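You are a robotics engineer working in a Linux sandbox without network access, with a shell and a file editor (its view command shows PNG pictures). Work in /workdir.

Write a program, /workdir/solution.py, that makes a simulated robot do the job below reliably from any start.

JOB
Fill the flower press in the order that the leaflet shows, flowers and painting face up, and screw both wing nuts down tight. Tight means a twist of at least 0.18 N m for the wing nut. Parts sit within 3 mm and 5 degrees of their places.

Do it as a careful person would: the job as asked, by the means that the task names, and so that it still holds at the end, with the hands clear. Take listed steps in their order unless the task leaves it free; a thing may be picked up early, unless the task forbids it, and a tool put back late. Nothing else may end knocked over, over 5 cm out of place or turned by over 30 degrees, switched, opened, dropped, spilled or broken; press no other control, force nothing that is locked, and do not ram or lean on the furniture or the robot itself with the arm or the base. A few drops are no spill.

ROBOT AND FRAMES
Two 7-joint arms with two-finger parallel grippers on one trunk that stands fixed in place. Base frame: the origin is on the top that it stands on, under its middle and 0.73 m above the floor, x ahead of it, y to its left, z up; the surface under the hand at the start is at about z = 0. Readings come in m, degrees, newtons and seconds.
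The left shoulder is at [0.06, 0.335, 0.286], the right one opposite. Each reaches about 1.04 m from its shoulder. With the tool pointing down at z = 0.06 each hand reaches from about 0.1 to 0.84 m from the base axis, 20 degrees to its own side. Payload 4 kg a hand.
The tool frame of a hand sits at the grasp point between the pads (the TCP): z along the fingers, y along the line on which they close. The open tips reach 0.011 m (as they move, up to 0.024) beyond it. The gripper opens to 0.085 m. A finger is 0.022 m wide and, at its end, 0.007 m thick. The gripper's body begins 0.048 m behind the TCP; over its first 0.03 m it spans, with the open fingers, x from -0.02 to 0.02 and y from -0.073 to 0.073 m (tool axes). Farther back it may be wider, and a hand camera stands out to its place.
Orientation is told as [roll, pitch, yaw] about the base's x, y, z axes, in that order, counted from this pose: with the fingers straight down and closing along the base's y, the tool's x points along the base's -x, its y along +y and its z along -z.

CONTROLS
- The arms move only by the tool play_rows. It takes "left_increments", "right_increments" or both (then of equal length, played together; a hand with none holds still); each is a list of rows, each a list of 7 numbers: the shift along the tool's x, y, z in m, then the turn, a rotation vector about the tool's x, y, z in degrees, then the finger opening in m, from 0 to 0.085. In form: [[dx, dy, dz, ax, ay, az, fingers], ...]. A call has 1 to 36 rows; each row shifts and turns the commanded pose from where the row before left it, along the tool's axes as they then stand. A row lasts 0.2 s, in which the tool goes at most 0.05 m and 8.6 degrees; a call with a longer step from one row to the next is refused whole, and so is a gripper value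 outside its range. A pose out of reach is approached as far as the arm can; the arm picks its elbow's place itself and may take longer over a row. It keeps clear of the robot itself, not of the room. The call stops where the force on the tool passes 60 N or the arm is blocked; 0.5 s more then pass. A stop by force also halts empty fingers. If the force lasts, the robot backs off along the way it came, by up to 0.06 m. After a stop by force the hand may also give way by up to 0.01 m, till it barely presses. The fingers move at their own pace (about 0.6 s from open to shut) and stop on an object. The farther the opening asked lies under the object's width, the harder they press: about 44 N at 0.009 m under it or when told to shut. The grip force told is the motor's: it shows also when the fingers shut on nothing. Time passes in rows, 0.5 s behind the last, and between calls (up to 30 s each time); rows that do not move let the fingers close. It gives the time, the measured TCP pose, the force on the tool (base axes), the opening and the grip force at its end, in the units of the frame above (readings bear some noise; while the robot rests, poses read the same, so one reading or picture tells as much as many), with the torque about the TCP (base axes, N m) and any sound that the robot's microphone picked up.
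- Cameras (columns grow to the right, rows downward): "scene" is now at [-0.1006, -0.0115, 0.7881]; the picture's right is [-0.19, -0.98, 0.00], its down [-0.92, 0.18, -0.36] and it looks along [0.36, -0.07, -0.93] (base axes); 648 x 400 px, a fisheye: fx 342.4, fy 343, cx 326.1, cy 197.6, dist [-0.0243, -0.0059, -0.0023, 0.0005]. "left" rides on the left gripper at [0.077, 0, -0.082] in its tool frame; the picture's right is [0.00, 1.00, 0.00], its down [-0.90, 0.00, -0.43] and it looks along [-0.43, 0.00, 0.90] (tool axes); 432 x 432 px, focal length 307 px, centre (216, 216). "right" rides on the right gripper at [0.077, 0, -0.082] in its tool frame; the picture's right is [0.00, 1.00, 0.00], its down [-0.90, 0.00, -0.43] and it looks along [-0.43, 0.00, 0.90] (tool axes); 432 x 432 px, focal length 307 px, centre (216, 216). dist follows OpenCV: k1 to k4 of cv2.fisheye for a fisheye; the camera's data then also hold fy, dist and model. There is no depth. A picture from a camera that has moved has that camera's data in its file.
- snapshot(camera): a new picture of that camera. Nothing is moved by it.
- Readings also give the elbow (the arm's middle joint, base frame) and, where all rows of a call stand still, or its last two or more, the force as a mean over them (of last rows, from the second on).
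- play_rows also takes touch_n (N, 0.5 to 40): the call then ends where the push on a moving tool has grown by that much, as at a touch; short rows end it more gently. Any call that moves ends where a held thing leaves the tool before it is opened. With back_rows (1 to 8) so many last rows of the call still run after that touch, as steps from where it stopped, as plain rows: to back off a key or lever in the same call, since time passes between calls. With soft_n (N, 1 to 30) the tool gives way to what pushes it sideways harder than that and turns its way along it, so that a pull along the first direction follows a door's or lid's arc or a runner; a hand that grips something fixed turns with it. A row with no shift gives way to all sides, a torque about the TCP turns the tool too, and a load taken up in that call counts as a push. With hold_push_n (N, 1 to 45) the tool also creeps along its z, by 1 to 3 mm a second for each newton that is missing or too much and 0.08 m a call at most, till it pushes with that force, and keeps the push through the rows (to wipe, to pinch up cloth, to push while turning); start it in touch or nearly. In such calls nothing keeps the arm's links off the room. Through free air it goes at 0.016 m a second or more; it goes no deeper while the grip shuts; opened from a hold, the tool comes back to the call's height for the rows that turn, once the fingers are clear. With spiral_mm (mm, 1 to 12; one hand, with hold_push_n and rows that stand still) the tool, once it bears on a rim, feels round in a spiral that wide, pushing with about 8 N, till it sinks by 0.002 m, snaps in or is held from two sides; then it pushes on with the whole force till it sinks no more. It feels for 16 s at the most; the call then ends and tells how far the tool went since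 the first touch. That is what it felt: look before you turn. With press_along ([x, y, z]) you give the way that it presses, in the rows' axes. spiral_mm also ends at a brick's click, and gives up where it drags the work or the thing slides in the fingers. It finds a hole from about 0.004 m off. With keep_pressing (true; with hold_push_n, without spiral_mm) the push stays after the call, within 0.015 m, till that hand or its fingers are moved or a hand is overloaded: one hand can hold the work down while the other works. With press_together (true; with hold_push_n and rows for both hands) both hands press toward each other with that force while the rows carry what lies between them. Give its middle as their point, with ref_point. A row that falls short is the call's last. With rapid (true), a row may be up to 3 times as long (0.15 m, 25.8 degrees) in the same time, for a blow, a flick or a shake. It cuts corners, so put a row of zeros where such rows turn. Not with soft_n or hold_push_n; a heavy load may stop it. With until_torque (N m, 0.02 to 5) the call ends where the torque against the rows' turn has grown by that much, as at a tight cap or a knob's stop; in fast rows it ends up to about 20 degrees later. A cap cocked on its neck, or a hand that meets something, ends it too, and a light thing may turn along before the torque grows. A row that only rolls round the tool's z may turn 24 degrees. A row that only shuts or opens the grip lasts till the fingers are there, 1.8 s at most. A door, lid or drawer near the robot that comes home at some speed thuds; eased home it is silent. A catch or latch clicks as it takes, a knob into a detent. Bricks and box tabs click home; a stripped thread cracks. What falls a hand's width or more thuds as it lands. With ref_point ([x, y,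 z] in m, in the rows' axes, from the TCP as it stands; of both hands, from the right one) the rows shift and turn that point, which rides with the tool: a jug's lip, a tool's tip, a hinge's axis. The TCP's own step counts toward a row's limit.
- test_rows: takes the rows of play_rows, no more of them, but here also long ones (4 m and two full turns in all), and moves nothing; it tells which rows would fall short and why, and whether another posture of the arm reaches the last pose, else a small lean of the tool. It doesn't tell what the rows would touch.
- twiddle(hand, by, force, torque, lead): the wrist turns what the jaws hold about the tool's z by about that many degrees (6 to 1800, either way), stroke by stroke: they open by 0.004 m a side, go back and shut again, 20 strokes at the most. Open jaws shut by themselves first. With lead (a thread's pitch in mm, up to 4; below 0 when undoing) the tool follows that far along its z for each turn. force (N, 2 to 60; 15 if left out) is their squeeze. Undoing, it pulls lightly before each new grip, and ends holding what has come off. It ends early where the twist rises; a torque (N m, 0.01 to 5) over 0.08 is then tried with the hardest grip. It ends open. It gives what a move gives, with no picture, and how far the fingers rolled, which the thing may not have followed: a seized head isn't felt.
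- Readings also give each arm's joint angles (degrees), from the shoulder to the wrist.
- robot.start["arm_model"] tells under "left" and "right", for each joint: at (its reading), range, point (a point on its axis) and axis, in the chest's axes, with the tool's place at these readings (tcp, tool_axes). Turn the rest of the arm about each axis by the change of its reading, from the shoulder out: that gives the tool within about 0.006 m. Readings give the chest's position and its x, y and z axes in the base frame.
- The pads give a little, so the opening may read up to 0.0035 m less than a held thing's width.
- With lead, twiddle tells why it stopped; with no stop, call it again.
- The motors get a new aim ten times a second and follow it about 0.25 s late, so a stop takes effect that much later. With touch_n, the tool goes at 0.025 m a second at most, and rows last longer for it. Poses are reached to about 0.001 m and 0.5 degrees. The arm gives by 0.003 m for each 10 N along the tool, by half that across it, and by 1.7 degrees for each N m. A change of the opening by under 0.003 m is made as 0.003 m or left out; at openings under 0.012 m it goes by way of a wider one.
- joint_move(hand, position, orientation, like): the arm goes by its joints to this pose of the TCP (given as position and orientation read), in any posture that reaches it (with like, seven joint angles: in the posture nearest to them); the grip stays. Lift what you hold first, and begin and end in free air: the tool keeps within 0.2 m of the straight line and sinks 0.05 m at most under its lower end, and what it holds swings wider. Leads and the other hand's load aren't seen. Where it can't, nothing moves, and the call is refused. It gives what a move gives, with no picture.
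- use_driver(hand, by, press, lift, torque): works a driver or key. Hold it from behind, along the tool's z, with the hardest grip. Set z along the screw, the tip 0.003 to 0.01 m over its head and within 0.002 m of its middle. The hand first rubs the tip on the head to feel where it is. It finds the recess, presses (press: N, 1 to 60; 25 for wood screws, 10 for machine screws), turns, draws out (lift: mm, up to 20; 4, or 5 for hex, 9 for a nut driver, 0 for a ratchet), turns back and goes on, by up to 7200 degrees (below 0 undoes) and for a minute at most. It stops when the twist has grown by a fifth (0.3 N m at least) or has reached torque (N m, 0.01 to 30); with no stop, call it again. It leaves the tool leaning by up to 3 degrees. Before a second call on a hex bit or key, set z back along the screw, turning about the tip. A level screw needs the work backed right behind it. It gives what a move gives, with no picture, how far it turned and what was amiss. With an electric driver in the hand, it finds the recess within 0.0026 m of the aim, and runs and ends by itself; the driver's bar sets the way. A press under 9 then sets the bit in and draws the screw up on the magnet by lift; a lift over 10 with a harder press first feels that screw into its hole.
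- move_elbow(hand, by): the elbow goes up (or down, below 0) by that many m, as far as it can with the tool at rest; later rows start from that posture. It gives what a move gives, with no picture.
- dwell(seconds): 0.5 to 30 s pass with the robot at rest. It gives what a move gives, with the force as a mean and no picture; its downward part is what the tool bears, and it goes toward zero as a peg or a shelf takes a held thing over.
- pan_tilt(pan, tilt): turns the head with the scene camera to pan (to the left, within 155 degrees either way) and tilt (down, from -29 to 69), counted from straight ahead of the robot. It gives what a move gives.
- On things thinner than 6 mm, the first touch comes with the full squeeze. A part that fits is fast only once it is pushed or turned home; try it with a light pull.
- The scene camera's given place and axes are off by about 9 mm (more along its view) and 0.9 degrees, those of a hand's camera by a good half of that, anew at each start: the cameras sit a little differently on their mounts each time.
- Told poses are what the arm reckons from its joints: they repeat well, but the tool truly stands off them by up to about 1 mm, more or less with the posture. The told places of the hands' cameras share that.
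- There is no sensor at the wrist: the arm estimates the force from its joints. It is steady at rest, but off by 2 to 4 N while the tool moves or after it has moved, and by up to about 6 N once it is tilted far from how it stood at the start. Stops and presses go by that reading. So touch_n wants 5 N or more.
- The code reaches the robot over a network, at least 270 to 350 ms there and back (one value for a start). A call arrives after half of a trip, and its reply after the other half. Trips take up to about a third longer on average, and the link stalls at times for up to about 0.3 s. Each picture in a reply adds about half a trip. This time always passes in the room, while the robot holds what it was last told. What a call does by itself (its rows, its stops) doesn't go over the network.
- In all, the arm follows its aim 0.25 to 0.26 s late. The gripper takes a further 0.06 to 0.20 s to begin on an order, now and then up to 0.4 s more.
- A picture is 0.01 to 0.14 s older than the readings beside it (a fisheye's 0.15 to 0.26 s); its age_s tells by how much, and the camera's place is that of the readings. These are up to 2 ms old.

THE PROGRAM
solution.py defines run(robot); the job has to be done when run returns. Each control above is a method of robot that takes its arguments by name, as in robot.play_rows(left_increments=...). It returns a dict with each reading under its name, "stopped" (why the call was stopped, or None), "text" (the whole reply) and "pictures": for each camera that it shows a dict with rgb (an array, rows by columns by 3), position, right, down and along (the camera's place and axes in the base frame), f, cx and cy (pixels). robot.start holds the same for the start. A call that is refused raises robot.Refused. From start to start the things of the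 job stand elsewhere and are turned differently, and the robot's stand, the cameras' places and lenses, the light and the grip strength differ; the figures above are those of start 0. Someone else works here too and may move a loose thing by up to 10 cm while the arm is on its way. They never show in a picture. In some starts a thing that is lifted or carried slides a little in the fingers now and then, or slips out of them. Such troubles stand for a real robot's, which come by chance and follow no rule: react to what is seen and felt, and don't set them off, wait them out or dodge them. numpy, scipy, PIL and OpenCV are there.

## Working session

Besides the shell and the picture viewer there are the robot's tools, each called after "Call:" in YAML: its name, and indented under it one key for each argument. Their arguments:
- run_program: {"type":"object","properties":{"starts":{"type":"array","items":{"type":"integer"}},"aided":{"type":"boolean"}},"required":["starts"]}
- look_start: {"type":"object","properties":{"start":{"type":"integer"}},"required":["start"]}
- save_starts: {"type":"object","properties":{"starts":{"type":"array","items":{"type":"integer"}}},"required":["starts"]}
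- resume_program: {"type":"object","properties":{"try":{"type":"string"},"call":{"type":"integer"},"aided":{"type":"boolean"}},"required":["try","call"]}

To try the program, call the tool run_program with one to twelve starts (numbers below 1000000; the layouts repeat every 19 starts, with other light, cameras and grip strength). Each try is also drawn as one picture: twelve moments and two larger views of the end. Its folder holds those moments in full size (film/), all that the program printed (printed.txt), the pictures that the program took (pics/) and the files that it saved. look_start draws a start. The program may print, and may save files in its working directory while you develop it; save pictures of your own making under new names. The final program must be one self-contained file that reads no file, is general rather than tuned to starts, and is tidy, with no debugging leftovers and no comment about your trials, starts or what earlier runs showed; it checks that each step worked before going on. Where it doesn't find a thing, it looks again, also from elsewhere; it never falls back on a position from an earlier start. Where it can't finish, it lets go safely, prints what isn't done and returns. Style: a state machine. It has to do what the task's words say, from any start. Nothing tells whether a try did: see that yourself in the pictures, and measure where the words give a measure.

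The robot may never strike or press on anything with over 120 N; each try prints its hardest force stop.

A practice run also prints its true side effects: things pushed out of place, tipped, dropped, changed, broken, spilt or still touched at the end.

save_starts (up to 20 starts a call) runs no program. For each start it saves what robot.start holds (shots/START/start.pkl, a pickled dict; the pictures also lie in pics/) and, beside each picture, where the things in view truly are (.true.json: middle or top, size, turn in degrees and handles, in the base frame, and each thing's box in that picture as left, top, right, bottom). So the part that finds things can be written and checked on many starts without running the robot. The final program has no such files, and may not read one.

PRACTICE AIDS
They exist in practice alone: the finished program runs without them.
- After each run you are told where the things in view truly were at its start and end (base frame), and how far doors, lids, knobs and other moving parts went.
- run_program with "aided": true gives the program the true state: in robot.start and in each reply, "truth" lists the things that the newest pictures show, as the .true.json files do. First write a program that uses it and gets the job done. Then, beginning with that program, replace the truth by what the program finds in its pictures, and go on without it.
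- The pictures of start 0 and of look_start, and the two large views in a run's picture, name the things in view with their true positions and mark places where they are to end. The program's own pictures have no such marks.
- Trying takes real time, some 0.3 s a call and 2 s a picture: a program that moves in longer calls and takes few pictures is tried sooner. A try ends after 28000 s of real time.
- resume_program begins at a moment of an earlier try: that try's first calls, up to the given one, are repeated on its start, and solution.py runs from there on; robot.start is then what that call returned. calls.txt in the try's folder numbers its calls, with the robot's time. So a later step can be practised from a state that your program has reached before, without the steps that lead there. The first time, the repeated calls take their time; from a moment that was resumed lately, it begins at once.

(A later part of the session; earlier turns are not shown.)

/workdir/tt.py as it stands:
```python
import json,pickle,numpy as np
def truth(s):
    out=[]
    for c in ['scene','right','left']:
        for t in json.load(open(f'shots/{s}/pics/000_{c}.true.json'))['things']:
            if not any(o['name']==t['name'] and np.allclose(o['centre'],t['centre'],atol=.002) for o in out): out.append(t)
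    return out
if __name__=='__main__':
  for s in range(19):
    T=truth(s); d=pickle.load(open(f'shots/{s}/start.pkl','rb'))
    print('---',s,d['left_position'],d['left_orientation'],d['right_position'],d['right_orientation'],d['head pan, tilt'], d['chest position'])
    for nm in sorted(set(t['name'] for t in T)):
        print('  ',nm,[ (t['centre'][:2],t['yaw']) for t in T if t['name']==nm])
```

View /workdir/v/lf.png

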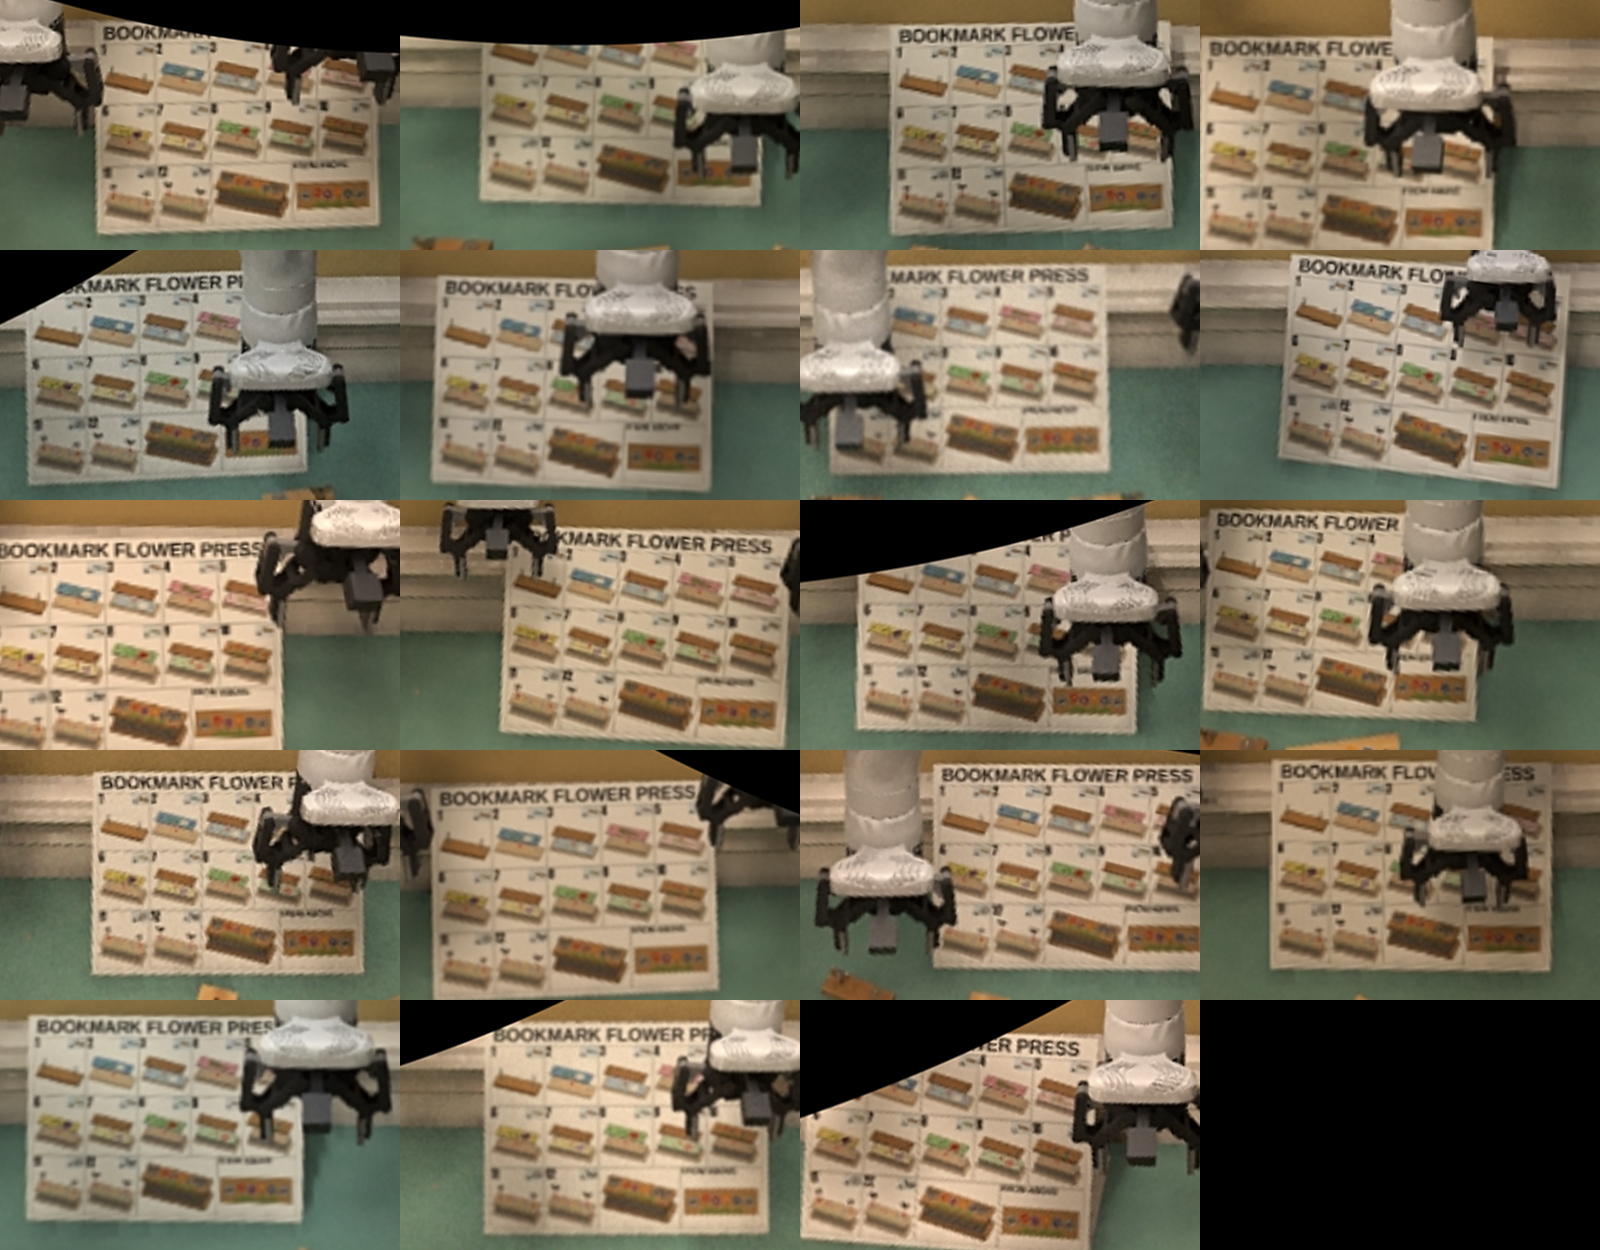

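```bash
cd /workdir; cat > solution.py <<'E'
import numpy as np, pickle, time
from scipy.spatial.transform import Rotation as Rot
R0=np.diag([-1.,1,-1])
def ori(yaw,pitch=0,roll=0): return Rot.from_euler('xyz',[roll,pitch,yaw],degrees=True).as_matrix()@R0
LOG=[]
class B:
    def __init__(s,r):
        s.r=r; s.last=r.start; s.grip={'left':.085,'right':.085}
    def pose(s,h):
        o=s.last[h+'_orientation']; return np.array(s.last[h+'_position']), ori(o[2],o[1],o[0])
    def rows(s,h,p,R,g,step=.04,rs=8.):
        p0,Ra=s.pose(h); rv=Rot.from_matrix(Ra.T@R).as_rotvec(degrees=True)
        n=int(max(1,np.ceil(np.linalg.norm(p-p0)/step),np.ceil(np.linalg.norm(rv)/rs)))
        out=[]
        for i in range(n):
            Ri=Ra@Rot.from_rotvec(rv*i/n,degrees=True).as_matrix()
            out.append([*map(float,Ri.T@(p-p0)/n),*map(float,rv/n),g])
        return out
    def go(s,h,p,R,g=None,step=.04,**k):
        if g is not None: s.grip[h]=g
        rows=s.rows(h,np.array(p,float),R,s.grip[h],step)
        t=time.time()
        s.last=s.r.play_rows(**{h+'_increments':rows},**k)
        L=s.last
        print('go',h,np.round(p,4),len(rows),'->',L[h+'_position'],L[h+'_orientation'],L[h+'_force'],L[h+'_grip_width'],L[h+'_finger_force'],L[h+'_joint angles'],L['stopped'],list(L.get('pictures',{})),L['time'])
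    def snap(s,h,tag):
        L=s.r.snapshot(camera=h); LOG.append((tag,h,L)); print('snap',tag,L.get('time'),list(L.keys()) if len(LOG)==1 else '')
        return L
def run(robot):
    b=B(robot)
    print([m for m in dir(robot) if not m.startswith('_')])
    T=robot.start['truth']; print(type(T)); print(T if not isinstance(T,list) else T[0])
    def P(x,y,z): return np.array([x,y,z])
    b.snap('left','start')
    print(LOG[0][2]['text'])
    b.go('right',P(.35,-.4,.3),ori(0))
    print(b.last['text'])
    print(robot.test_rows(left_increments=[[0,0,0,0,0,90,.085],[0,0,0,0,0,90,.085]])['text'])
    print(robot.test_rows(left_increments=[[0,0,0,0,0,-90,.085],[0,0,0,0,0,-90,.085]])['text'])
    b.go('left',P(.368,.125,.15),ori(0)); b.snap('left','peg_hi')
    b.go('left',P(.368,.125,.07),ori(17)); b.snap('left','peg_lo')
    b.go('left',P(.368,.125,.07),ori(-73)); b.snap('left','peg_lo2')
    b.go('left',P(.368,.125,.07),ori(0,-35)); b.snap('left','peg_side')
    b.go('left',P(.294,-.053,.16),ori(-15)); b.snap('left','base_hi')
    b.go('left',P(.294,-.053,.11),ori(-15,-30)); b.snap('left','base_side')
    b.go('left',P(.294,-.053,.10),ori(-105)); b.snap('left','base_lo')
    b.go('left',P(.222,.18,.15),ori(-10)); b.snap('left','bl_hi')
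    b.go('left',P(.222,.18,.06),ori(-10),.066); b.snap('left','bl_mid')
    b.go('left',P(.222,.18,.042),ori(-10),.066); b.snap('left','bl_lo')
    b.go('left',P(.3,.35,.15),ori(0),.085); b.snap('left','open')
    for g in (.05,.03,.015,0.):
        b.go('left',P(.3,.35,.15),ori(0),g); b.snap('left','g%g'%g)
    b.go('right',P(.239,-.279,.06),ori(-5),.066); b.snap('right','pad_mid')
    b.go('right',P(.239,-.279,.15),ori(-5),.066)
    b.go('right',P(.425,-.031,.15),ori(0),.085)
    b.go('right',P(.425,-.031,.06),ori(93),.085); b.snap('right','top')
    pickle.dump(LOG,open('log.pkl','wb'))
E
```

```text
(no output)
```

Call:
run_program:
  starts: [0]
  aided: true

```text
start 0: the program ran to its end; ended at 58 s after 40 calls; force stops 0; side effects: none; picture: runs/002_start0/film.png
truly, at the start (base frame, m): flower press base middle [0.294, -0.053, 0.034], turned 75.0 degrees; daisy blotter middle [0.222, 0.18, 0.018], turned -10.0 degrees; corrugated pad middle [0.246, -0.199, 0.018], turned -5.0 degrees; fern blotter middle [0.249, 0.337, 0.018], turned -10.0 degrees; corrugated pad middle [0.239, -0.279, 0.018], turned -5.0 degrees; pansy blotter middle [0.208, 0.101, 0.018], turned -10.0 degrees; corrugated pad middle [0.232, -0.358, 0.018], turned -5.0 degrees; poppy blotter middle [0.235, 0.258, 0.018], turned -10.0 degrees; corrugated pad middle [0.225, -0.438, 0.018], turned -5.0 degrees; painted top board middle [0.425, -0.031, 0.006], turned 93.0 degrees; steel washer middle [0.377, 0.096, 0.022], turned 107.0 degrees; steel washer middle [0.362, -0.328, 0.022], turned 124.0 degrees; wing nut middle [0.359, 0.153, 0.03], turned 107.0 degrees; wing nut middle [0.395, -0.378, 0.03], turned 124.0 degrees; peg block middle [0.368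, 0.125, 0.013], turned -73.0 degrees; leaflet middle [0.62, -0.113, 0.133], turned -88.0 degrees
truly, at the end (base frame, m): flower press base middle [0.294, -0.053, 0.034], turned 75.0 degrees; daisy blotter middle [0.222, 0.18, 0.018], turned -10.0 degrees; corrugated pad middle [0.246, -0.199, 0.018], turned -5.0 degrees; fern blotter middle [0.249, 0.337, 0.018], turned -10.0 degrees; corrugated pad middle [0.239, -0.279, 0.018], turned -5.0 degrees; pansy blotter middle [0.208, 0.101, 0.018], turned -10.0 degrees; corrugated pad middle [0.232, -0.358, 0.018], turned -5.0 degrees; poppy blotter middle [0.235, 0.258, 0.018], turned -10.0 degrees; corrugated pad middle [0.225, -0.438, 0.018], turned -5.0 degrees; painted top board middle [0.425, -0.031, 0.006], turned 93.0 degrees; steel washer middle [0.377, 0.096, 0.022], turned 107.0 degrees; peg block middle [0.368, 0.125, 0.013], turned -73.0 degrees; leaflet middle [0.62, -0.113, 0.133], turned -88.0 degrees; drying rest middle [0.228, 0.219, 0.008], turned -100.0 degrees; peg block middle [0.379, -0.353, 0.013], turned -56.0 degrees; drying rest middle [0.235, -0.318, 0.008], turned -95.0 degrees
.294 -0.053  0.11 ] 4 -> [0.2936, -0.0526, 0.1103] [-0.1, -29.9, -14.7] [0.5, -0.3, -0.8] 0.0853 0.0 [42.4, 38.9, -48.0, 121.4, 81.8, 55.3, 48.5] None [] 21.6
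snap base_side None 
go left [ 0.294 -0.053  0.1  ] 12 -> [0.2937, -0.0532, 0.1002] [-0.1, 0.2, -105.4] [0.8, 0.4, 0.1] 0.0853 0.0 [17.8, 63.7, -80.2, 101.2, 65.3, 76.5, 171.8] None [] 25.5
snap base_lo None 
go left [0.222 0.18  0.15 ] 12 -> [0.2214, 0.1784, 0.1499] [0.0, 0.0, -10.0] [1.8, -1.2, -0.9] 0.0853 0.1 [-24.3, 31.0, -90.9, 136.5, 40.8, 51.9, 95.1] None [] 29.9
snap bl_hi None 
go left [0.222 0.18  0.06 ] 3 -> [0.2217, 0.1803, 0.0604] [0.0, 0.1, -10.0] [-1.1, -0.6, 0.7] 0.0664 0.0 [-1.8, 38.4, -62.9, 144.8, 68.2, 36.6, 71.3] None [] 31.9
snap bl_mid None 
go left [0.222 0.18  0.042] 1 -> [0.2228, 0.1796, 0.0512] [0.0, 0.1, -10.0] [0.1, 0.5, 1.4] 0.0664 0.1 [-6.7, 62.3, -85.6, 145.0, 76.4, 65.2, 55.8] None [] 34.3
snap bl_lo None 
go left [0.3  0.35 0.15] 6 -> [0.2989, 0.3511, 0.1502] [-0.1, 0.1, 0.2] [2.1, 0.7, -0.6] 0.0853 0.1 [-61.9, 58.6, -107.3, 133.8, 55.8, 79.7, 106.1] None [] 36.9
snap open None 
go left [0.3  0.35 0.15] 1 -> [0.3009, 0.3497, 0.1501] [-0.1, 0.1, 0.3] [1.3, -0.2, -0.4] 0.0504 0.0 [-61.4, 58.6, -107.0, 133.6, 56.0, 79.6, 106.0] None [] 38.9
snap g0.05 None 
go left [0.3  0.35 0.15] 1 -> [0.2998, 0.3496, 0.1499] [-0.1, 0.1, -0.2] [1.5, 0.3, -1.0] 0.0304 0.0 [-61.5, 58.6, -107.2, 133.7, 55.9, 79.7, 106.3] None [] 40.9
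snap g0.03 None 
go left [0.3  0.35 0.15] 1 -> [0.2998, 0.3495, 0.1499] [0.4, 0.0, -0.2] [1.7, 0.3, -1.5] 0.0153 0.1 [-61.1, 58.2, -107.0, 133.8, 56.0, 79.7, 105.9] None [] 42.9
snap g0.015 None 
go left [0.3  0.35 0.15] 1 -> [0.3001, 0.3508, 0.1498] [-0.1, 0.1, 0.3] [2.3, 0.4, -1.4] 0.0 31.9 [-61.7, 58.6, -107.1, 133.7, 55.9, 79.7, 106.1] None [] 45.0
snap g0 None 
go right [ 0.239 -0.279  0.06 ] 8 -> [0.2574, -0.3001, 0.0998] [-0.3, -0.1, -4.1] [-2.1, 0.7, 0.2] 0.0659 0.0 [-41.5, 22.6, -63.2, 145.2, 42.1, 31.2, 118.3] None [] 47.9
snap pad_mid None 
go right [ 0.239 -0.279  0.15 ] 2 -> [0.2397, -0.2787, 0.1502] [0.2, -0.1, -5.0] [-1.2, -0.1, 0.3] 0.0659 0.1 [-66.2, 14.0, -90.9, 141.4, 21.5, 40.7, 133.6] None [] 49.7
go right [ 0.425 -0.031  0.15 ] 8 -> [0.4253, -0.0322, 0.1501] [-0.1, 0.1, 0.0] [-0.7, 0.4, -0.1] 0.0853 0.1 [7.2, 43.1, -54.0, 93.7, 38.1, 63.5, 108.3] None [] 53.1
go right [ 0.425 -0.031  0.06 ] 12 -> [0.425, -0.03, 0.0597] [0.0, 0.0, 92.9] [-1.7, -0.7, 0.6] 0.0853 0.1 [0.1, 76.9, -87.4, 98.3, 77.4, 85.7, 175.3] None [] 57.3
snap top None
```

```bash
cd /workdir; ls runs/002_start0 runs/002_start0/pics; head -c 5000 runs/002_start0/printed.txt; head -20 runs/002_start0/calls.txt | cut -c1-200
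cat > mont.py <<'E'
import sys,pickle,numpy as np,cv2
def mont(ims,labels=None,cols=3,scale=1,out='v/m.png'):
    ims=[cv2.resize(np.ascontiguousarray(i),None,fx=scale,fy=scale,interpolation=cv2.INTER_CUBIC) for i in ims]
    H=max(i.shape[0] for i in ims);W=max(i.shape[1] for i in ims)
    rows=(len(ims)+cols-1)//cols
    M=np.zeros((H*rows,W*cols,3),np.uint8)
    for k,i in enumerate(ims):
        if i.ndim==2: i=np.dstack([i]*3)
        y,x=(k//cols)*H,(k%cols)*W
        M[y:y+i.shape[0],x:x+i.shape[1]]=i
        if labels: cv2.putText(M,str(labels[k]),(x+4,y+14),0,.5,(255,255,0),1)
    cv2.imwrite(out,M[...,::-1])
E
python3 -c "
import pickle
from mont import mont
L=pickle.load(open('runs/002_start0/log.pkl','rb'))
L=L[1:]
mont([l[2]['pictures'][l[1]]['rgb'] for l in L[:9]],[l[0] for l in L[:9]],3,1.2,'v/m.png')
mont([l[2]['pictures'][l[1]]['rgb'] for l in L[9:]],[l[0] for l in L[9:]],4,1,'v/m2.png')
"
```

```text
runs/002_start0:
calls.txt
film
film.png
log.pkl
pics
printed.txt
solution.py

runs/002_start0/pics:
000_left.json
000_left.png
000_right.json
000_right.png
000_scene.json
000_scene.png
001_left.json
001_left.png
007_left.json
007_left.png
009_left.json
009_left.png
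012_left.json
012_left.png
014_left.json
014_left.png
017_left.json
017_left.png
019_left.json
019_left.png
022_left.json
022_left.png
024_left.json
024_left.png
027_left.json
027_left.png
029_left.json
029_left.png
031_left.json
031_left.png
034_left.json
034_left.png
036_left.json
036_left.png
039_left.json
039_left.png
041_left.json
041_left.png
043_right.json
043_right.png
049_right.json
049_right.png
['Refused', 'start']
<class 'list'>
{'name': 'flower press base', 'centre': [0.294, -0.053, 0.034], 'size': [0.164, 0.056, 0.067], 'yaw': 75.0, 'tilt': 0, 'foot_top_z': [0.0, 0.067]}
snap start None ['stopped', 'text', 'taken', 'truth', 'pictures']
taken
go right [ 0.35 -0.4   0.3 ] 6 -> [0.3491, -0.3999, 0.2999] [0.3, -0.2, 0.0] [-1.3, 0.0, -0.1] 0.0853 0.0 [-90.6, 15.3, -91.1, 106.7, 15.6, 74.0, 175.1] None [] 3.4
time: 3.4
left_position: [0.4392, 0.1364, 0.2862]
left_orientation: [0.0, 0.1, 0.1]
left_force: [-0.1, -0.1, -0.3]
left_moment: [0.0, -0.01, -0.02]
left_grip_width: 0.0853
left_finger_force: 0.1
left_joint angles: [-4.0, 23.2, -44.9, 88.5, 16.7, 75.2, 137.0]
left_elbow: [0.221, 0.3478, 0.6741]
right_position: [0.3491, -0.3999, 0.2999]
right_orientation: [0.3, -0.2, 0.0]
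right_force: [-1.3, 0.0, -0.1]
right_moment: [0.14, -0.12, 0.02]
right_grip_width: 0.0853
right_finger_force: 0.0
right_joint angles: [-90.6, 15.3, -91.1, 106.7, 15.6, 74.0, 175.1]
right_elbow: [0.0471, -0.4341, 0.6929]
right joints allow a turn about the tool's z of: [360.0, -60.0]
chest position: [0.0, -0.0002, 0.2859]
chest axes: [[1.0, 0.0, 0.0], [0.0, 1.0, 0.0], [0.0, 0.0, 1.0]]
head pan, tilt: [-10.9, 68.8]
left hand would fall short: row 1, 2 (row 1: joint 6, 7 at its end (1 is at the shoulder); short by 0.001 m and 5.0 degrees; another posture of the arm reaches the last pose)
every row is in reach
go left [0.368 0.125 0.15 ] 4 -> [0.368, 0.1248, 0.1498] [0.0, 0.0, 0.0] [1.6, -0.3, -0.3] 0.0853 0.0 [2.7, 26.5, -41.8, 113.2, 23.3, 48.9, 122.8] None [] 5.8
snap peg_hi None 
go left [0.368 0.125 0.07 ] 3 -> [0.3678, 0.1245, 0.07] [0.1, -0.2, 17.0] [-0.8, -0.3, 0.4] 0.0853 0.1 [12.4, 33.8, -29.4, 118.7, 29.2, 34.5, 100.7] None [] 7.8
snap peg_lo None 
go left [0.368 0.125 0.07 ] 12 -> [0.3681, 0.1253, 0.0703] [-0.2, -0.2, -73.0] [3.0, 0.0, 0.1] 0.0853 0.0 [-4.2, 44.4, -56.1, 118.1, 52.2, 46.8, 169.1] None [] 11.5
snap peg_lo2 None 
go left [0.368 0.125 0.07 ] 10 -> [0.368, 0.125, 0.0708] [0.0, -35.0, 0.0] [-0.8, 0.2, -1.6] 0.0853 0.1 [25.7, 42.7, -44.2, 143.3, 106.6, 60.1, 18.6] None [] 15.8
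snap peg_side None 
go left [ 0.294 -0.053  0.16 ] 6 -> [0.2949, -0.0531, 0.1584] [0.2, -0.1, -15.1] [0.4, 0.5, -1.1] 0.0853 0.0 [18.5, 50.3, -72.9, 97.2, 50.7, 72.4, 92.0] None [] 19.4
snap base_hi None 
go left [ 0.294 -0.053  0.11 ] 4 -> [0.2936, -0.0526, 0.1103] [-0.1, -29.9, -14.7] [0.5, -0.3, -0.8] 0.0853 0.0 [42.4, 38.9, -48.0, 121.4, 81.8, 55.3, 48.5] None [] 21.6
snap base_side None 
go left [ 0.294 -0.053  0.1  ] 12 -> [0.2937, -0.0532, 0.1002] [-0.1, 0.2, -105.4] [0.8, 0.4, 0.1] 0.0853 0.0 [17.8, 63.7, -80.2, 101.2, 65.3, 76.5, 171.8] None [] 25.5
snap base_lo None 
go left [0.222 0.18  0.15 ] 12 -> [0.2214, 0.1784, 0.1499] [0.0, 0.0, -10.0] [1.8, -1.2, -0.9] 0.0853 0.1 [-24.3, 31.0, -90.9, 136.5, 40.8, 51.9, 95.1] None [] 29.9
snap bl_hi None 
go left [0.222 0.18  0.06 ] 3 -> [0.2217, 0.1803, 0.0604] [0.0, 0.1, -10.0] [-1.1, -0.6, 0.7] 0.0664 0.0 [-1.8, 38.4, -62.9, 144.8, 68.2, 36.6, 71.3] None [] 31.9
snap bl_mid None 
go left [0.222 0.18  0.042] 1 -> [0.2228, 0.1796, 0.0512] [0.0, 0.1, -10.0] [0.1, 0.5, 1.4] 0.0664 0.1 [-6.7, 62.3, -85.6, 145.0, 76.4, 65.2, 55.8] None [] 34.3
snap bl_lo None 
go left [0.3  0.35 0.15] 6 -> [0.2989, 0.3511, 0.1502] [-0.1, 0.1, 0.2] [2.1, 0.7, -0.6] 0.0853 0.1 [-61.9, 58.6, -107.3, 133.8, 55.8, 79.7, 106.1] None [] 36.9
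snap open None 
go left [0.3  0.35 0.15] 1 -> [0.3009, 0.3497, 0.1501] [-0.1, 0.1, 0.3] [1.3, -0.2, -0.4] 0.0504 0.0 [-61.4, 58.6, -107.0, 133.6, 56.0, 79.6, 106.0] None [] 38.9
snap g0.05 None 
go left [0.3  0.35 0.15] 1 -> [0.2998, 0.3496, 0.1499] [-0.1, 0.1, -0.2] [1.5, 0.3, -1.0] 0.0304 0.0 [-61.5, 58.6, -107.2, 133.7, 55.9, 79.7, 106.3] None [] 40.9
snap g0.03 None 
go left [0.3  0.35 0.15] 1 -> [0.2998, 0.3495, 0.1499] [0.4, 0.0, -0.2] [1.7, 0.3, -1.5] 0.0153 0.1 [-61.1, 58.2, -107.0, 133.8, 56.0, 79.7, 105.9] None [] 42.9
snap g0.015 None 
go left [0.3  0.35 0.15] 1 -> [0.3001, 0.3508, 0.1498] [-0.1, 0.1, 0.3] [2.3, 0.4, -1.4] 0.0 31.9 [-61.7, 58.6, -107.1, 133.7, 55.9, 79.7, 106.1] None [] 45.0
snap g0 None 
go right [ 0.239 -0.279  0.06 ] 8 -> [0.2574, -0.3001, 0.0998] [-0.3, -0.1, -4.1] [-2.1, 0.7, 0.2] 0.0659 0.0 [-41.5, 22.6, -63.2, 145.2, 42.1, 31.2, 118.3] None [] 47.9
snap pad_mid None 
go right [ 0.239 -0.279  0.15 ] 2 -> [0.2397, -0.2787, 0.1502] [0.2, -0.1, -5.0] [-1.2, -0.1, 0.3] 0.0659 0.1 [-66.2, 14.0, -90.9, 141.4, 21.5, 40.7, 133.6] None [] 49.7
go right [ 0.425 -0.031  0.15 ] 8 -> [0.4253, -0.0322, 0.1501] [-0.1, 0.1, 0.0] [-0.7, 0.4, -0.1] 0.0853 0.1 [7.2, 43.1, -54.0, 93.7, 38.1, 63.5, 108.3] None [] 53.1
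go right [ 0.425 -0.031  0.06 ] 12 -> [0.425, -0.03, 0.0597] [0.0, 0.0, 92.9] [-1.7, -0.7, 0.6] 0.0853 0.1 [0.1, 76.9, -87.4, 98.3, 77.4, 85.7, 175.3] None [] 57.3
snap top None 
1 0.2 s snapshot
2 3.4 s play_rows
3 3.7 s test_rows
4 4.1 s test_rows
5 5.8 s play_rows
6 6.2 s snapshot
7 7.8 s play_rows
8 8.1 s snapshot
9 11.5 s play_rows
10 11.8 s snapshot
11 15.8 s play_rows
12 16.1 s snapshot
13 19.4 s play_rows
14 19.7 s snapshot
15 21.6 s play_rows
16 21.9 s snapshot
17 25.5 s play_rows
18 25.8 s snapshot
19 29.9 s play_rows
20 30.3 s snapshot
```

View /workdir/v/m.png

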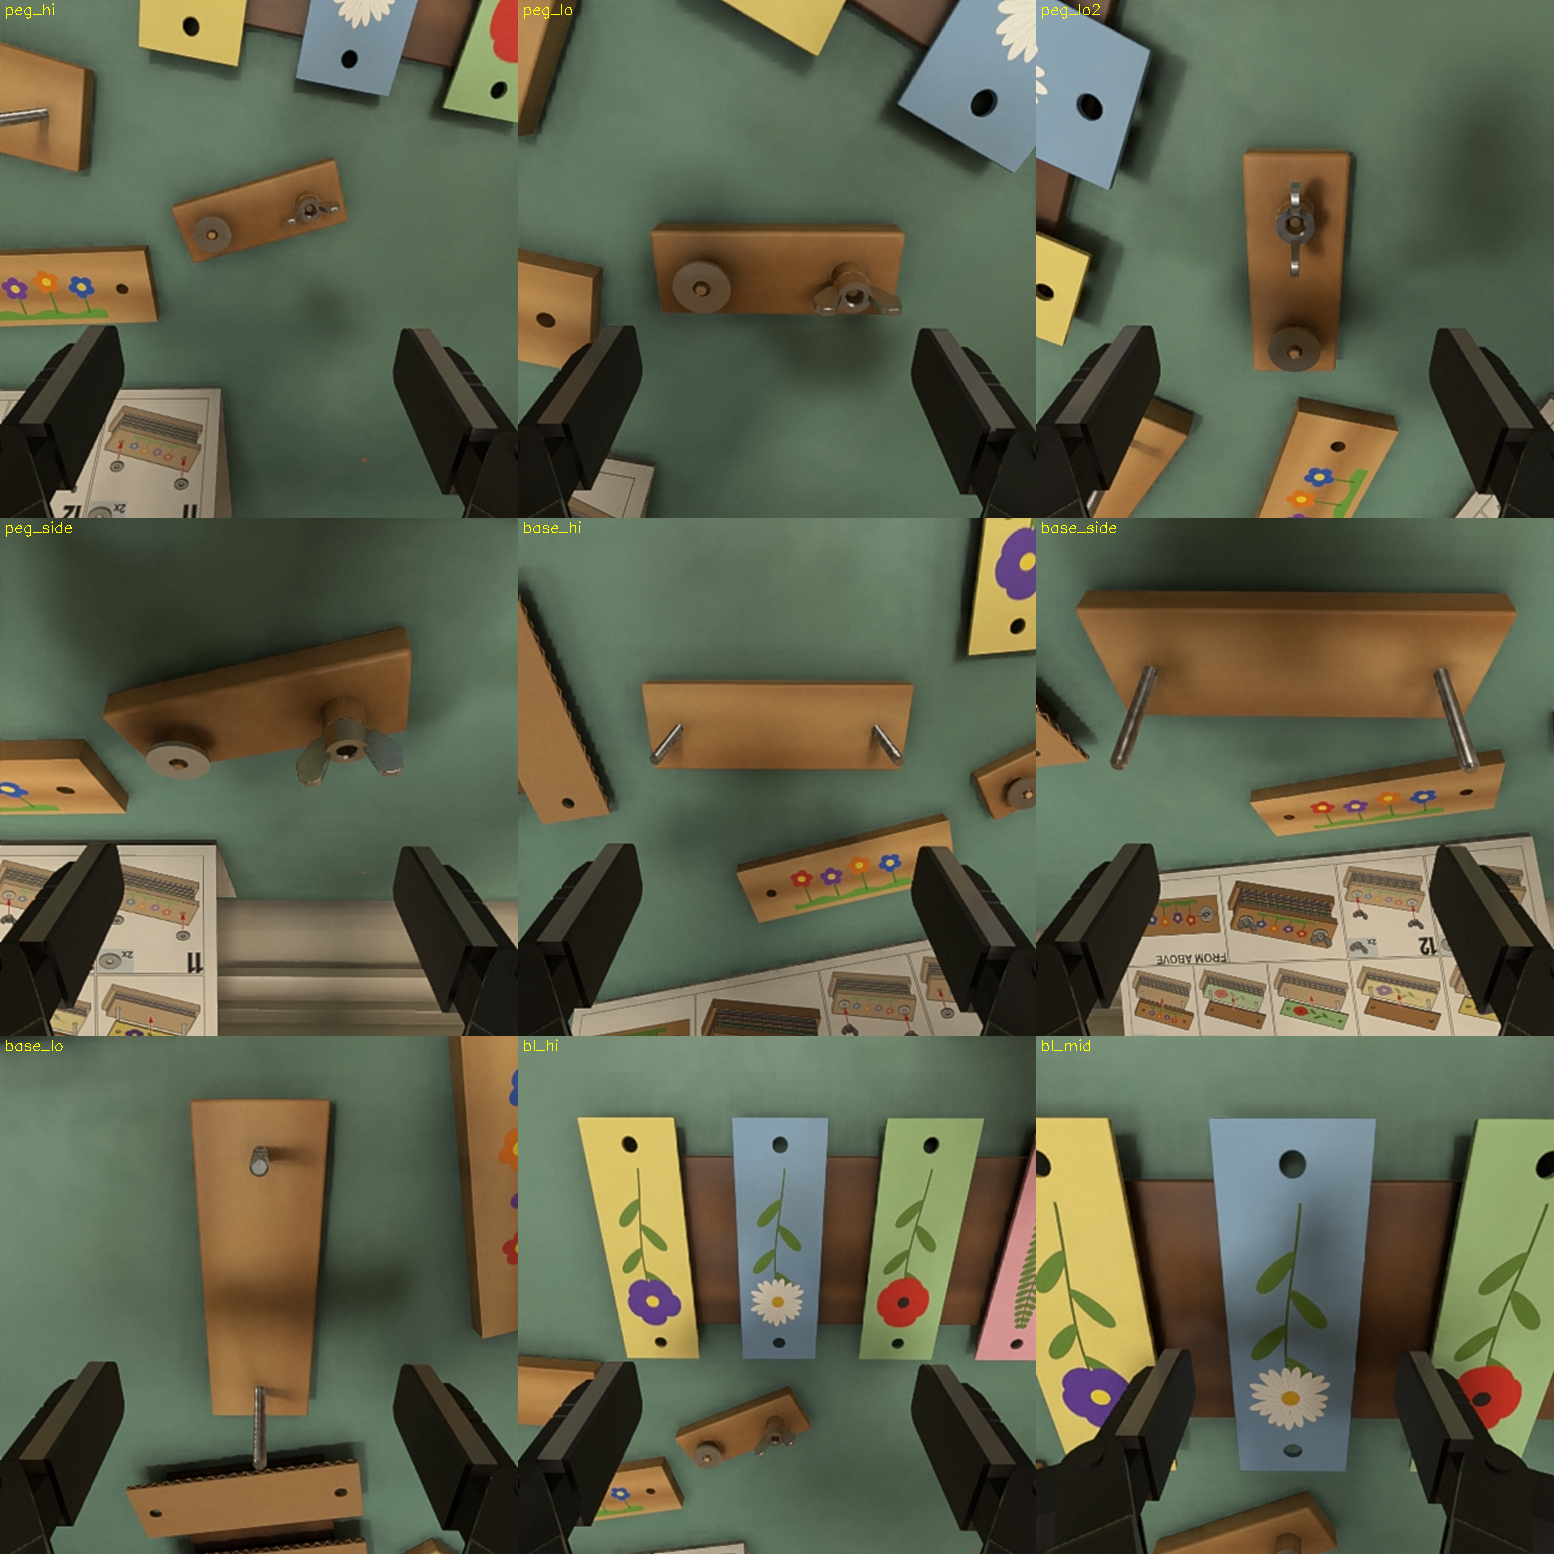

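View /workdir/v/m2.png

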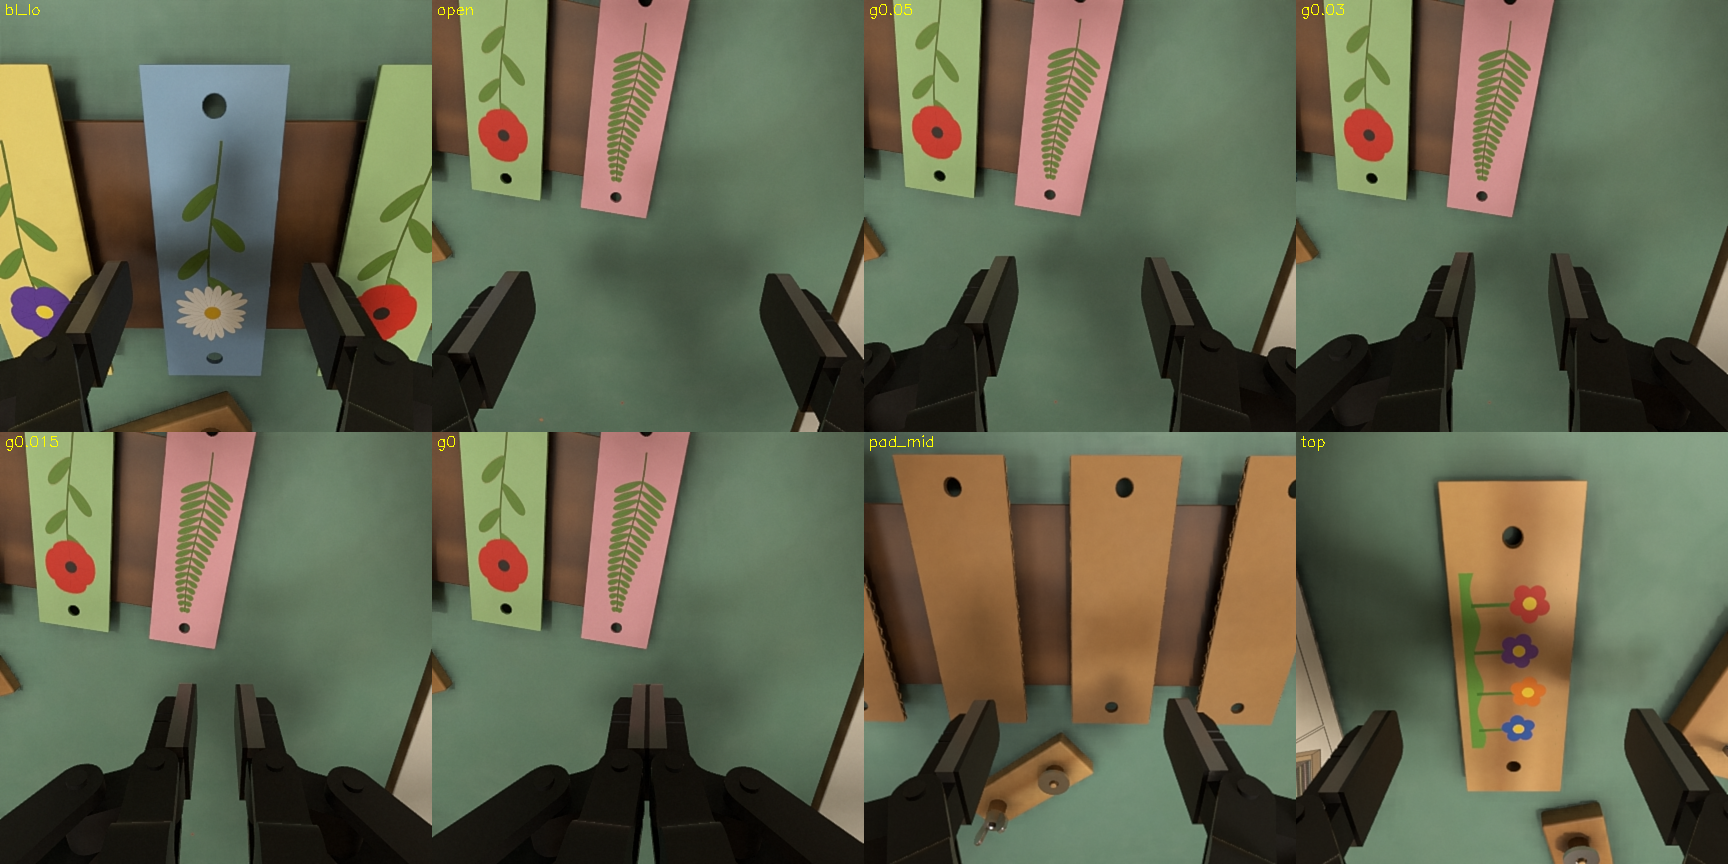

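```bash
cd /workdir; python3 -c "
from tt import truth
import pickle,numpy as np
print([t for t in truth(1) if 'rest' in t['name']])
for s in range(0,19,3):
    d=pickle.load(open(f'shots/{s}/start.pkl','rb'))
    print(s,[(c,p['f'],p['cx'],p['cy']) for c,p in d['pictures'].items()], d['arm_model']['left']['range'][3])
from scipy.spatial.transform import Rotation as Rot
R0=np.diag([-1.,1,-1])
A=[]
for s in range(19):
    d=pickle.load(open(f'shots/{s}/start.pkl','rb'))
    for h in ('left','right'):
        p=d['pictures'][h]; R=Rot.from_euler('xyz',d[h+'_orientation'],degrees=True).as_matrix()@R0
        C=np.stack([p['right'],p['down'],p['along']],1)
        A.append([*(R.T@(p['position']-d[h+'_position'])),*Rot.from_matrix(R.T@C).as_euler('ZXY',degrees=True)])
A=np.array(A); np.set_printoptions(precision=5,suppress=True); print(A[0::2].mean(0),A[0::2].std(0)); print(A[1::2].mean(0),A[1::2].std(0))
"
python3 -c "
import pickle
from mont import mont
L={l[0]:l[2]['pictures'][l[1]]['rgb'] for l in pickle.load(open('runs/002_start0/log.pkl','rb'))}
mont([L['peg_side'][130:250,240:360],L['peg_side'][140:260,80:200],L['peg_lo2'][110:230,155:275],L['peg_lo'][180:300,215:335],L['base_lo'][50:170,155:275],L['base_side'][110:230,40:160],L['bl_lo'][40:160,70:190],L['pad_mid'][0:120,30:150]],None,4,3.3,'v/m.png')
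"
```

```text
[{'name': 'drying rest', 'centre': [0.204, -0.043, 0.008], 'size': [0.27, 0.11, 0.016], 'yaw': -108.0, 'tilt': 0, 'foot_top_z': [0.0, 0.016], 'box': [309, 161, 411, 237]}]
0 [('scene', 342.4, 326.1, 197.6), ('right', 307.4, 216.0, 216.0), ('left', 307.4, 216.0, 216.0)] [2.0, 145.0]
3 [('scene', 342.4, 326.1, 197.6), ('right', 307.4, 216.0, 216.0), ('left', 307.4, 216.0, 216.0)] [2.0, 145.0]
6 [('scene', 342.4, 326.1, 197.6), ('right', 307.4, 216.0, 216.0), ('left', 307.4, 216.0, 216.0)] [2.0, 145.0]
9 [('scene', 342.4, 326.1, 197.6), ('right', 307.4, 216.0, 216.0), ('left', 307.4, 216.0, 216.0)] [2.0, 145.0]
12 [('scene', 342.4, 326.1, 197.6), ('right', 307.4, 216.0, 216.0), ('left', 307.4, 216.0, 216.0)] [2.0, 145.0]
15 [('scene', 342.4, 326.1, 197.6), ('right', 307.4, 216.0, 216.0), ('left', 307.4, 216.0, 216.0)] [2.0, 145.0]
18 [('scene', 342.4, 326.1, 197.6), ('right', 307.4, 216.0, 216.0), ('left', 307.4, 216.0, 216.0)] [2.0, 145.0]
[  0.07693   0.       -0.08123  89.99302 -25.47784   0.00186] [0.00025 0.0003  0.0001  0.06879 0.04871 0.0655 ]
[  0.07701   0.00003  -0.0817   90.0233  -25.4885    0.01245] [0.00037 0.00038 0.00012 0.05926 0.04708 0.06799]
```

View /workdir/v/m.png

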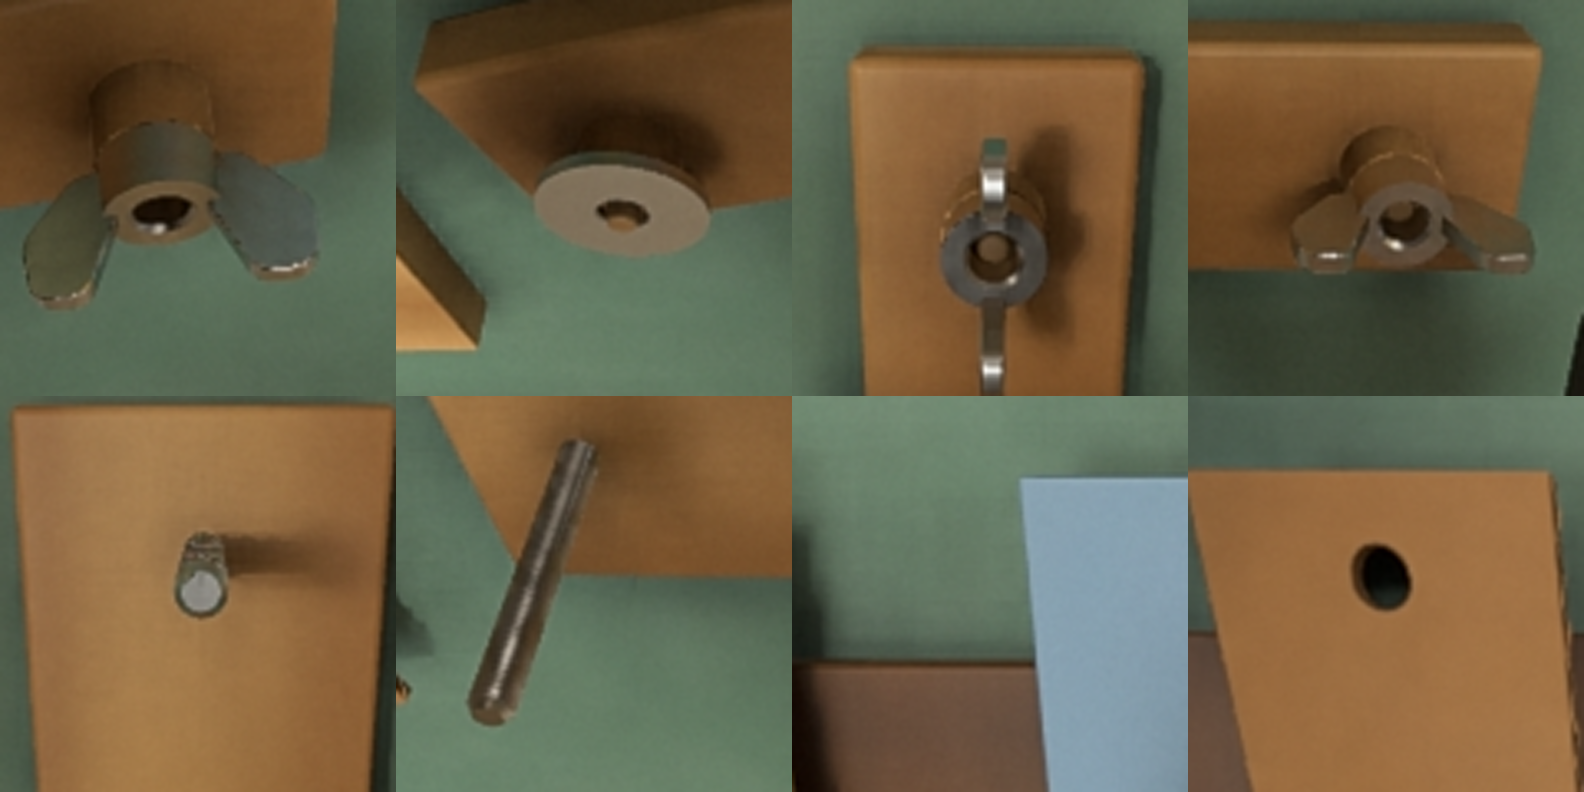

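```bash
cd /workdir; cat > explib.py <<'E'
import numpy as np, pickle, time
from scipy.spatial.transform import Rotation as Rot
R0=np.diag([-1.,1,-1])
def ori(yaw,pitch=0):
    return (Rot.from_euler('z',yaw,degrees=True)*Rot.from_euler('y',pitch,degrees=True)).as_matrix()@R0
LOG=[]
def P(x,y,z): return np.array([x,y,z],float)
class B:
    def __init__(s,r):
        s.r=r; s.last=r.start; s.grip={h:min(.085,r.start[h+'_grip_width']) for h in ('left','right')}; s.v=True
    def pose(s,h):
        return np.array(s.last[h+'_position']), Rot.from_euler('xyz',s.last[h+'_orientation'],degrees=True).as_matrix()@R0
    def rows(s,h,p,R,g,step=.035,rs=8.):
        p0,Ra=s.pose(h); rv=Rot.from_matrix(Ra.T@R).as_rotvec(degrees=True)
        n=int(max(1,np.ceil(np.linalg.norm(p-p0)/step),np.ceil(np.linalg.norm(rv)/rs)))
        out=[]
        for i in range(n):
            Ri=Ra@Rot.from_rotvec(rv*i/n,degrees=True).as_matrix()
            out.append([*map(float,Ri.T@(p-p0)/n),*map(float,rv/n),g])
        return out
    def show(s,h,tag):
        L=s.last
        if s.v: print(tag,L[h+'_position'],L[h+'_orientation'],'F',L[h+'_force'],'M',L[h+'_moment'],L[h+'_grip_width'],L[h+'_finger_force'],np.round(L[h+'_joint angles']).astype(int).tolist(),L['stopped'] or '',L['time'])
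    def go(s,h,p,R,g=None,step=.035,rest=2,**k):
        if g is not None: s.grip[h]=g
        rows=s.rows(h,np.array(p,float),R,s.grip[h],step)+[[0,0,0,0,0,0,s.grip[h]]]*rest
        s.last=s.r.play_rows(**{h+'_increments':rows},**k); s.show(h,'go '+h[0]+str(np.round(p,4).tolist()))
    def rel(s,h,d,g=None,**k):
        p,R=s.pose(h); s.go(h,p+d,R,g,**k)
    def setg(s,h,g):
        s.grip[h]=g; s.last=s.r.play_rows(**{h+'_increments':[[0,0,0,0,0,0,g]]*3}); s.show(h,'grip %g'%g)
    def dwell(s,h,t=.6):
        s.last=s.r.dwell(seconds=t); s.show(h,'dwell')
    def snap(s,h,tag):
        L=s.r.snapshot(camera=h); LOG.append((tag,h,L,{k:v for k,v in s.last.items() if k not in('pictures','text','truth')})); return L
    def save(s): pickle.dump(LOG,open('log.pkl','wb'))
E
cat explib.py > solution.py; cat >> solution.py <<'E'
def run(robot):
    b=B(robot); h='left'
    b.go('right',P(.4,-.4,.3),ori(-30))
    for g in (.085,.06,.05,.03,.0):
        b.go(h,P(.4,.25,.04),ori(0),g); b.dwell(h)
        b.rel(h,P(0,0,-.04),touch_n=6,rest=0); 
        if g==.085: print(b.last['text'])
        b.dwell(h); b.rel(h,P(0,0,.02)); b.dwell(h)
    b.go(h,P(.4,.25,.1),ori(0),.06)
    for d in (.0003,.0003,-.0003,.0001): b.rel(h,P(d,d,0))
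    b.v=False
    for k,(x,y,z,yw,pt) in enumerate([(.27,.2,.2,-10,0),(.27,.2,.2,50,0),(.27,.2,.2,110,0),(.27,.2,.2,170,0),(.27,.2,.2,230,0),(.27,.2,.2,110,0),(.29,.16,.12,40,0),(.29,.16,.12,-10,20),(.26,.12,.1,-10,0),(.3,.28,.12,-10,20)]):
        b.go(h,P(x,y,z),ori(yw,pt),.085); b.snap(h,'cal%d'%k)
    b.v=True
    # daisy
    R=ori(-10,15); c=P(.222,.18,.016); z=R[:,2]
    b.go(h,c-z*.02+P(0,0,.05),R,.06); b.snap(h,'hover'); b.go(h,c-z*.02+P(0,0,.012),R); b.snap(h,'pre')
    b.rel(h,P(0,0,-.02),touch_n=6,rest=0); b.dwell(h); b.snap(h,'touch')
    b.rel(h,P(0,0,.0022)); b.dwell(h)
    b.setg(h,.052); b.setg(h,.048); b.snap(h,'grip'); b.rel(h,P(0,0,.06)); b.snap(h,'lift'); b.dwell(h,3); b.snap(h,'lift2')
    b.rel(h,P(0,0,-.06)); b.setg(h,.06); b.rel(h,P(0,0,.06)); b.snap(h,'after')
    R=ori(-10,0); c=P(.208,.101,.016); z=R[:,2]
    b.go(h,c-z*.02+P(0,0,.05),R,.06); b.go(h,c-z*.02+P(0,0,.012),R); b.snap(h,'pre')
    b.rel(h,P(0,0,-.02),touch_n=6,rest=0); b.dwell(h); 
    b.rel(h,P(0,0,.0022)); b.dwell(h)
    b.setg(h,.04); b.snap(h,'grip'); b.rel(h,P(0,0,.06)); b.snap(h,'lift')
    b.rel(h,P(0,0,-.06)); b.setg(h,.06); b.rel(h,P(0,0,.06)); b.snap(h,'after')
    b.save()
E
```

```text
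(no output)
```

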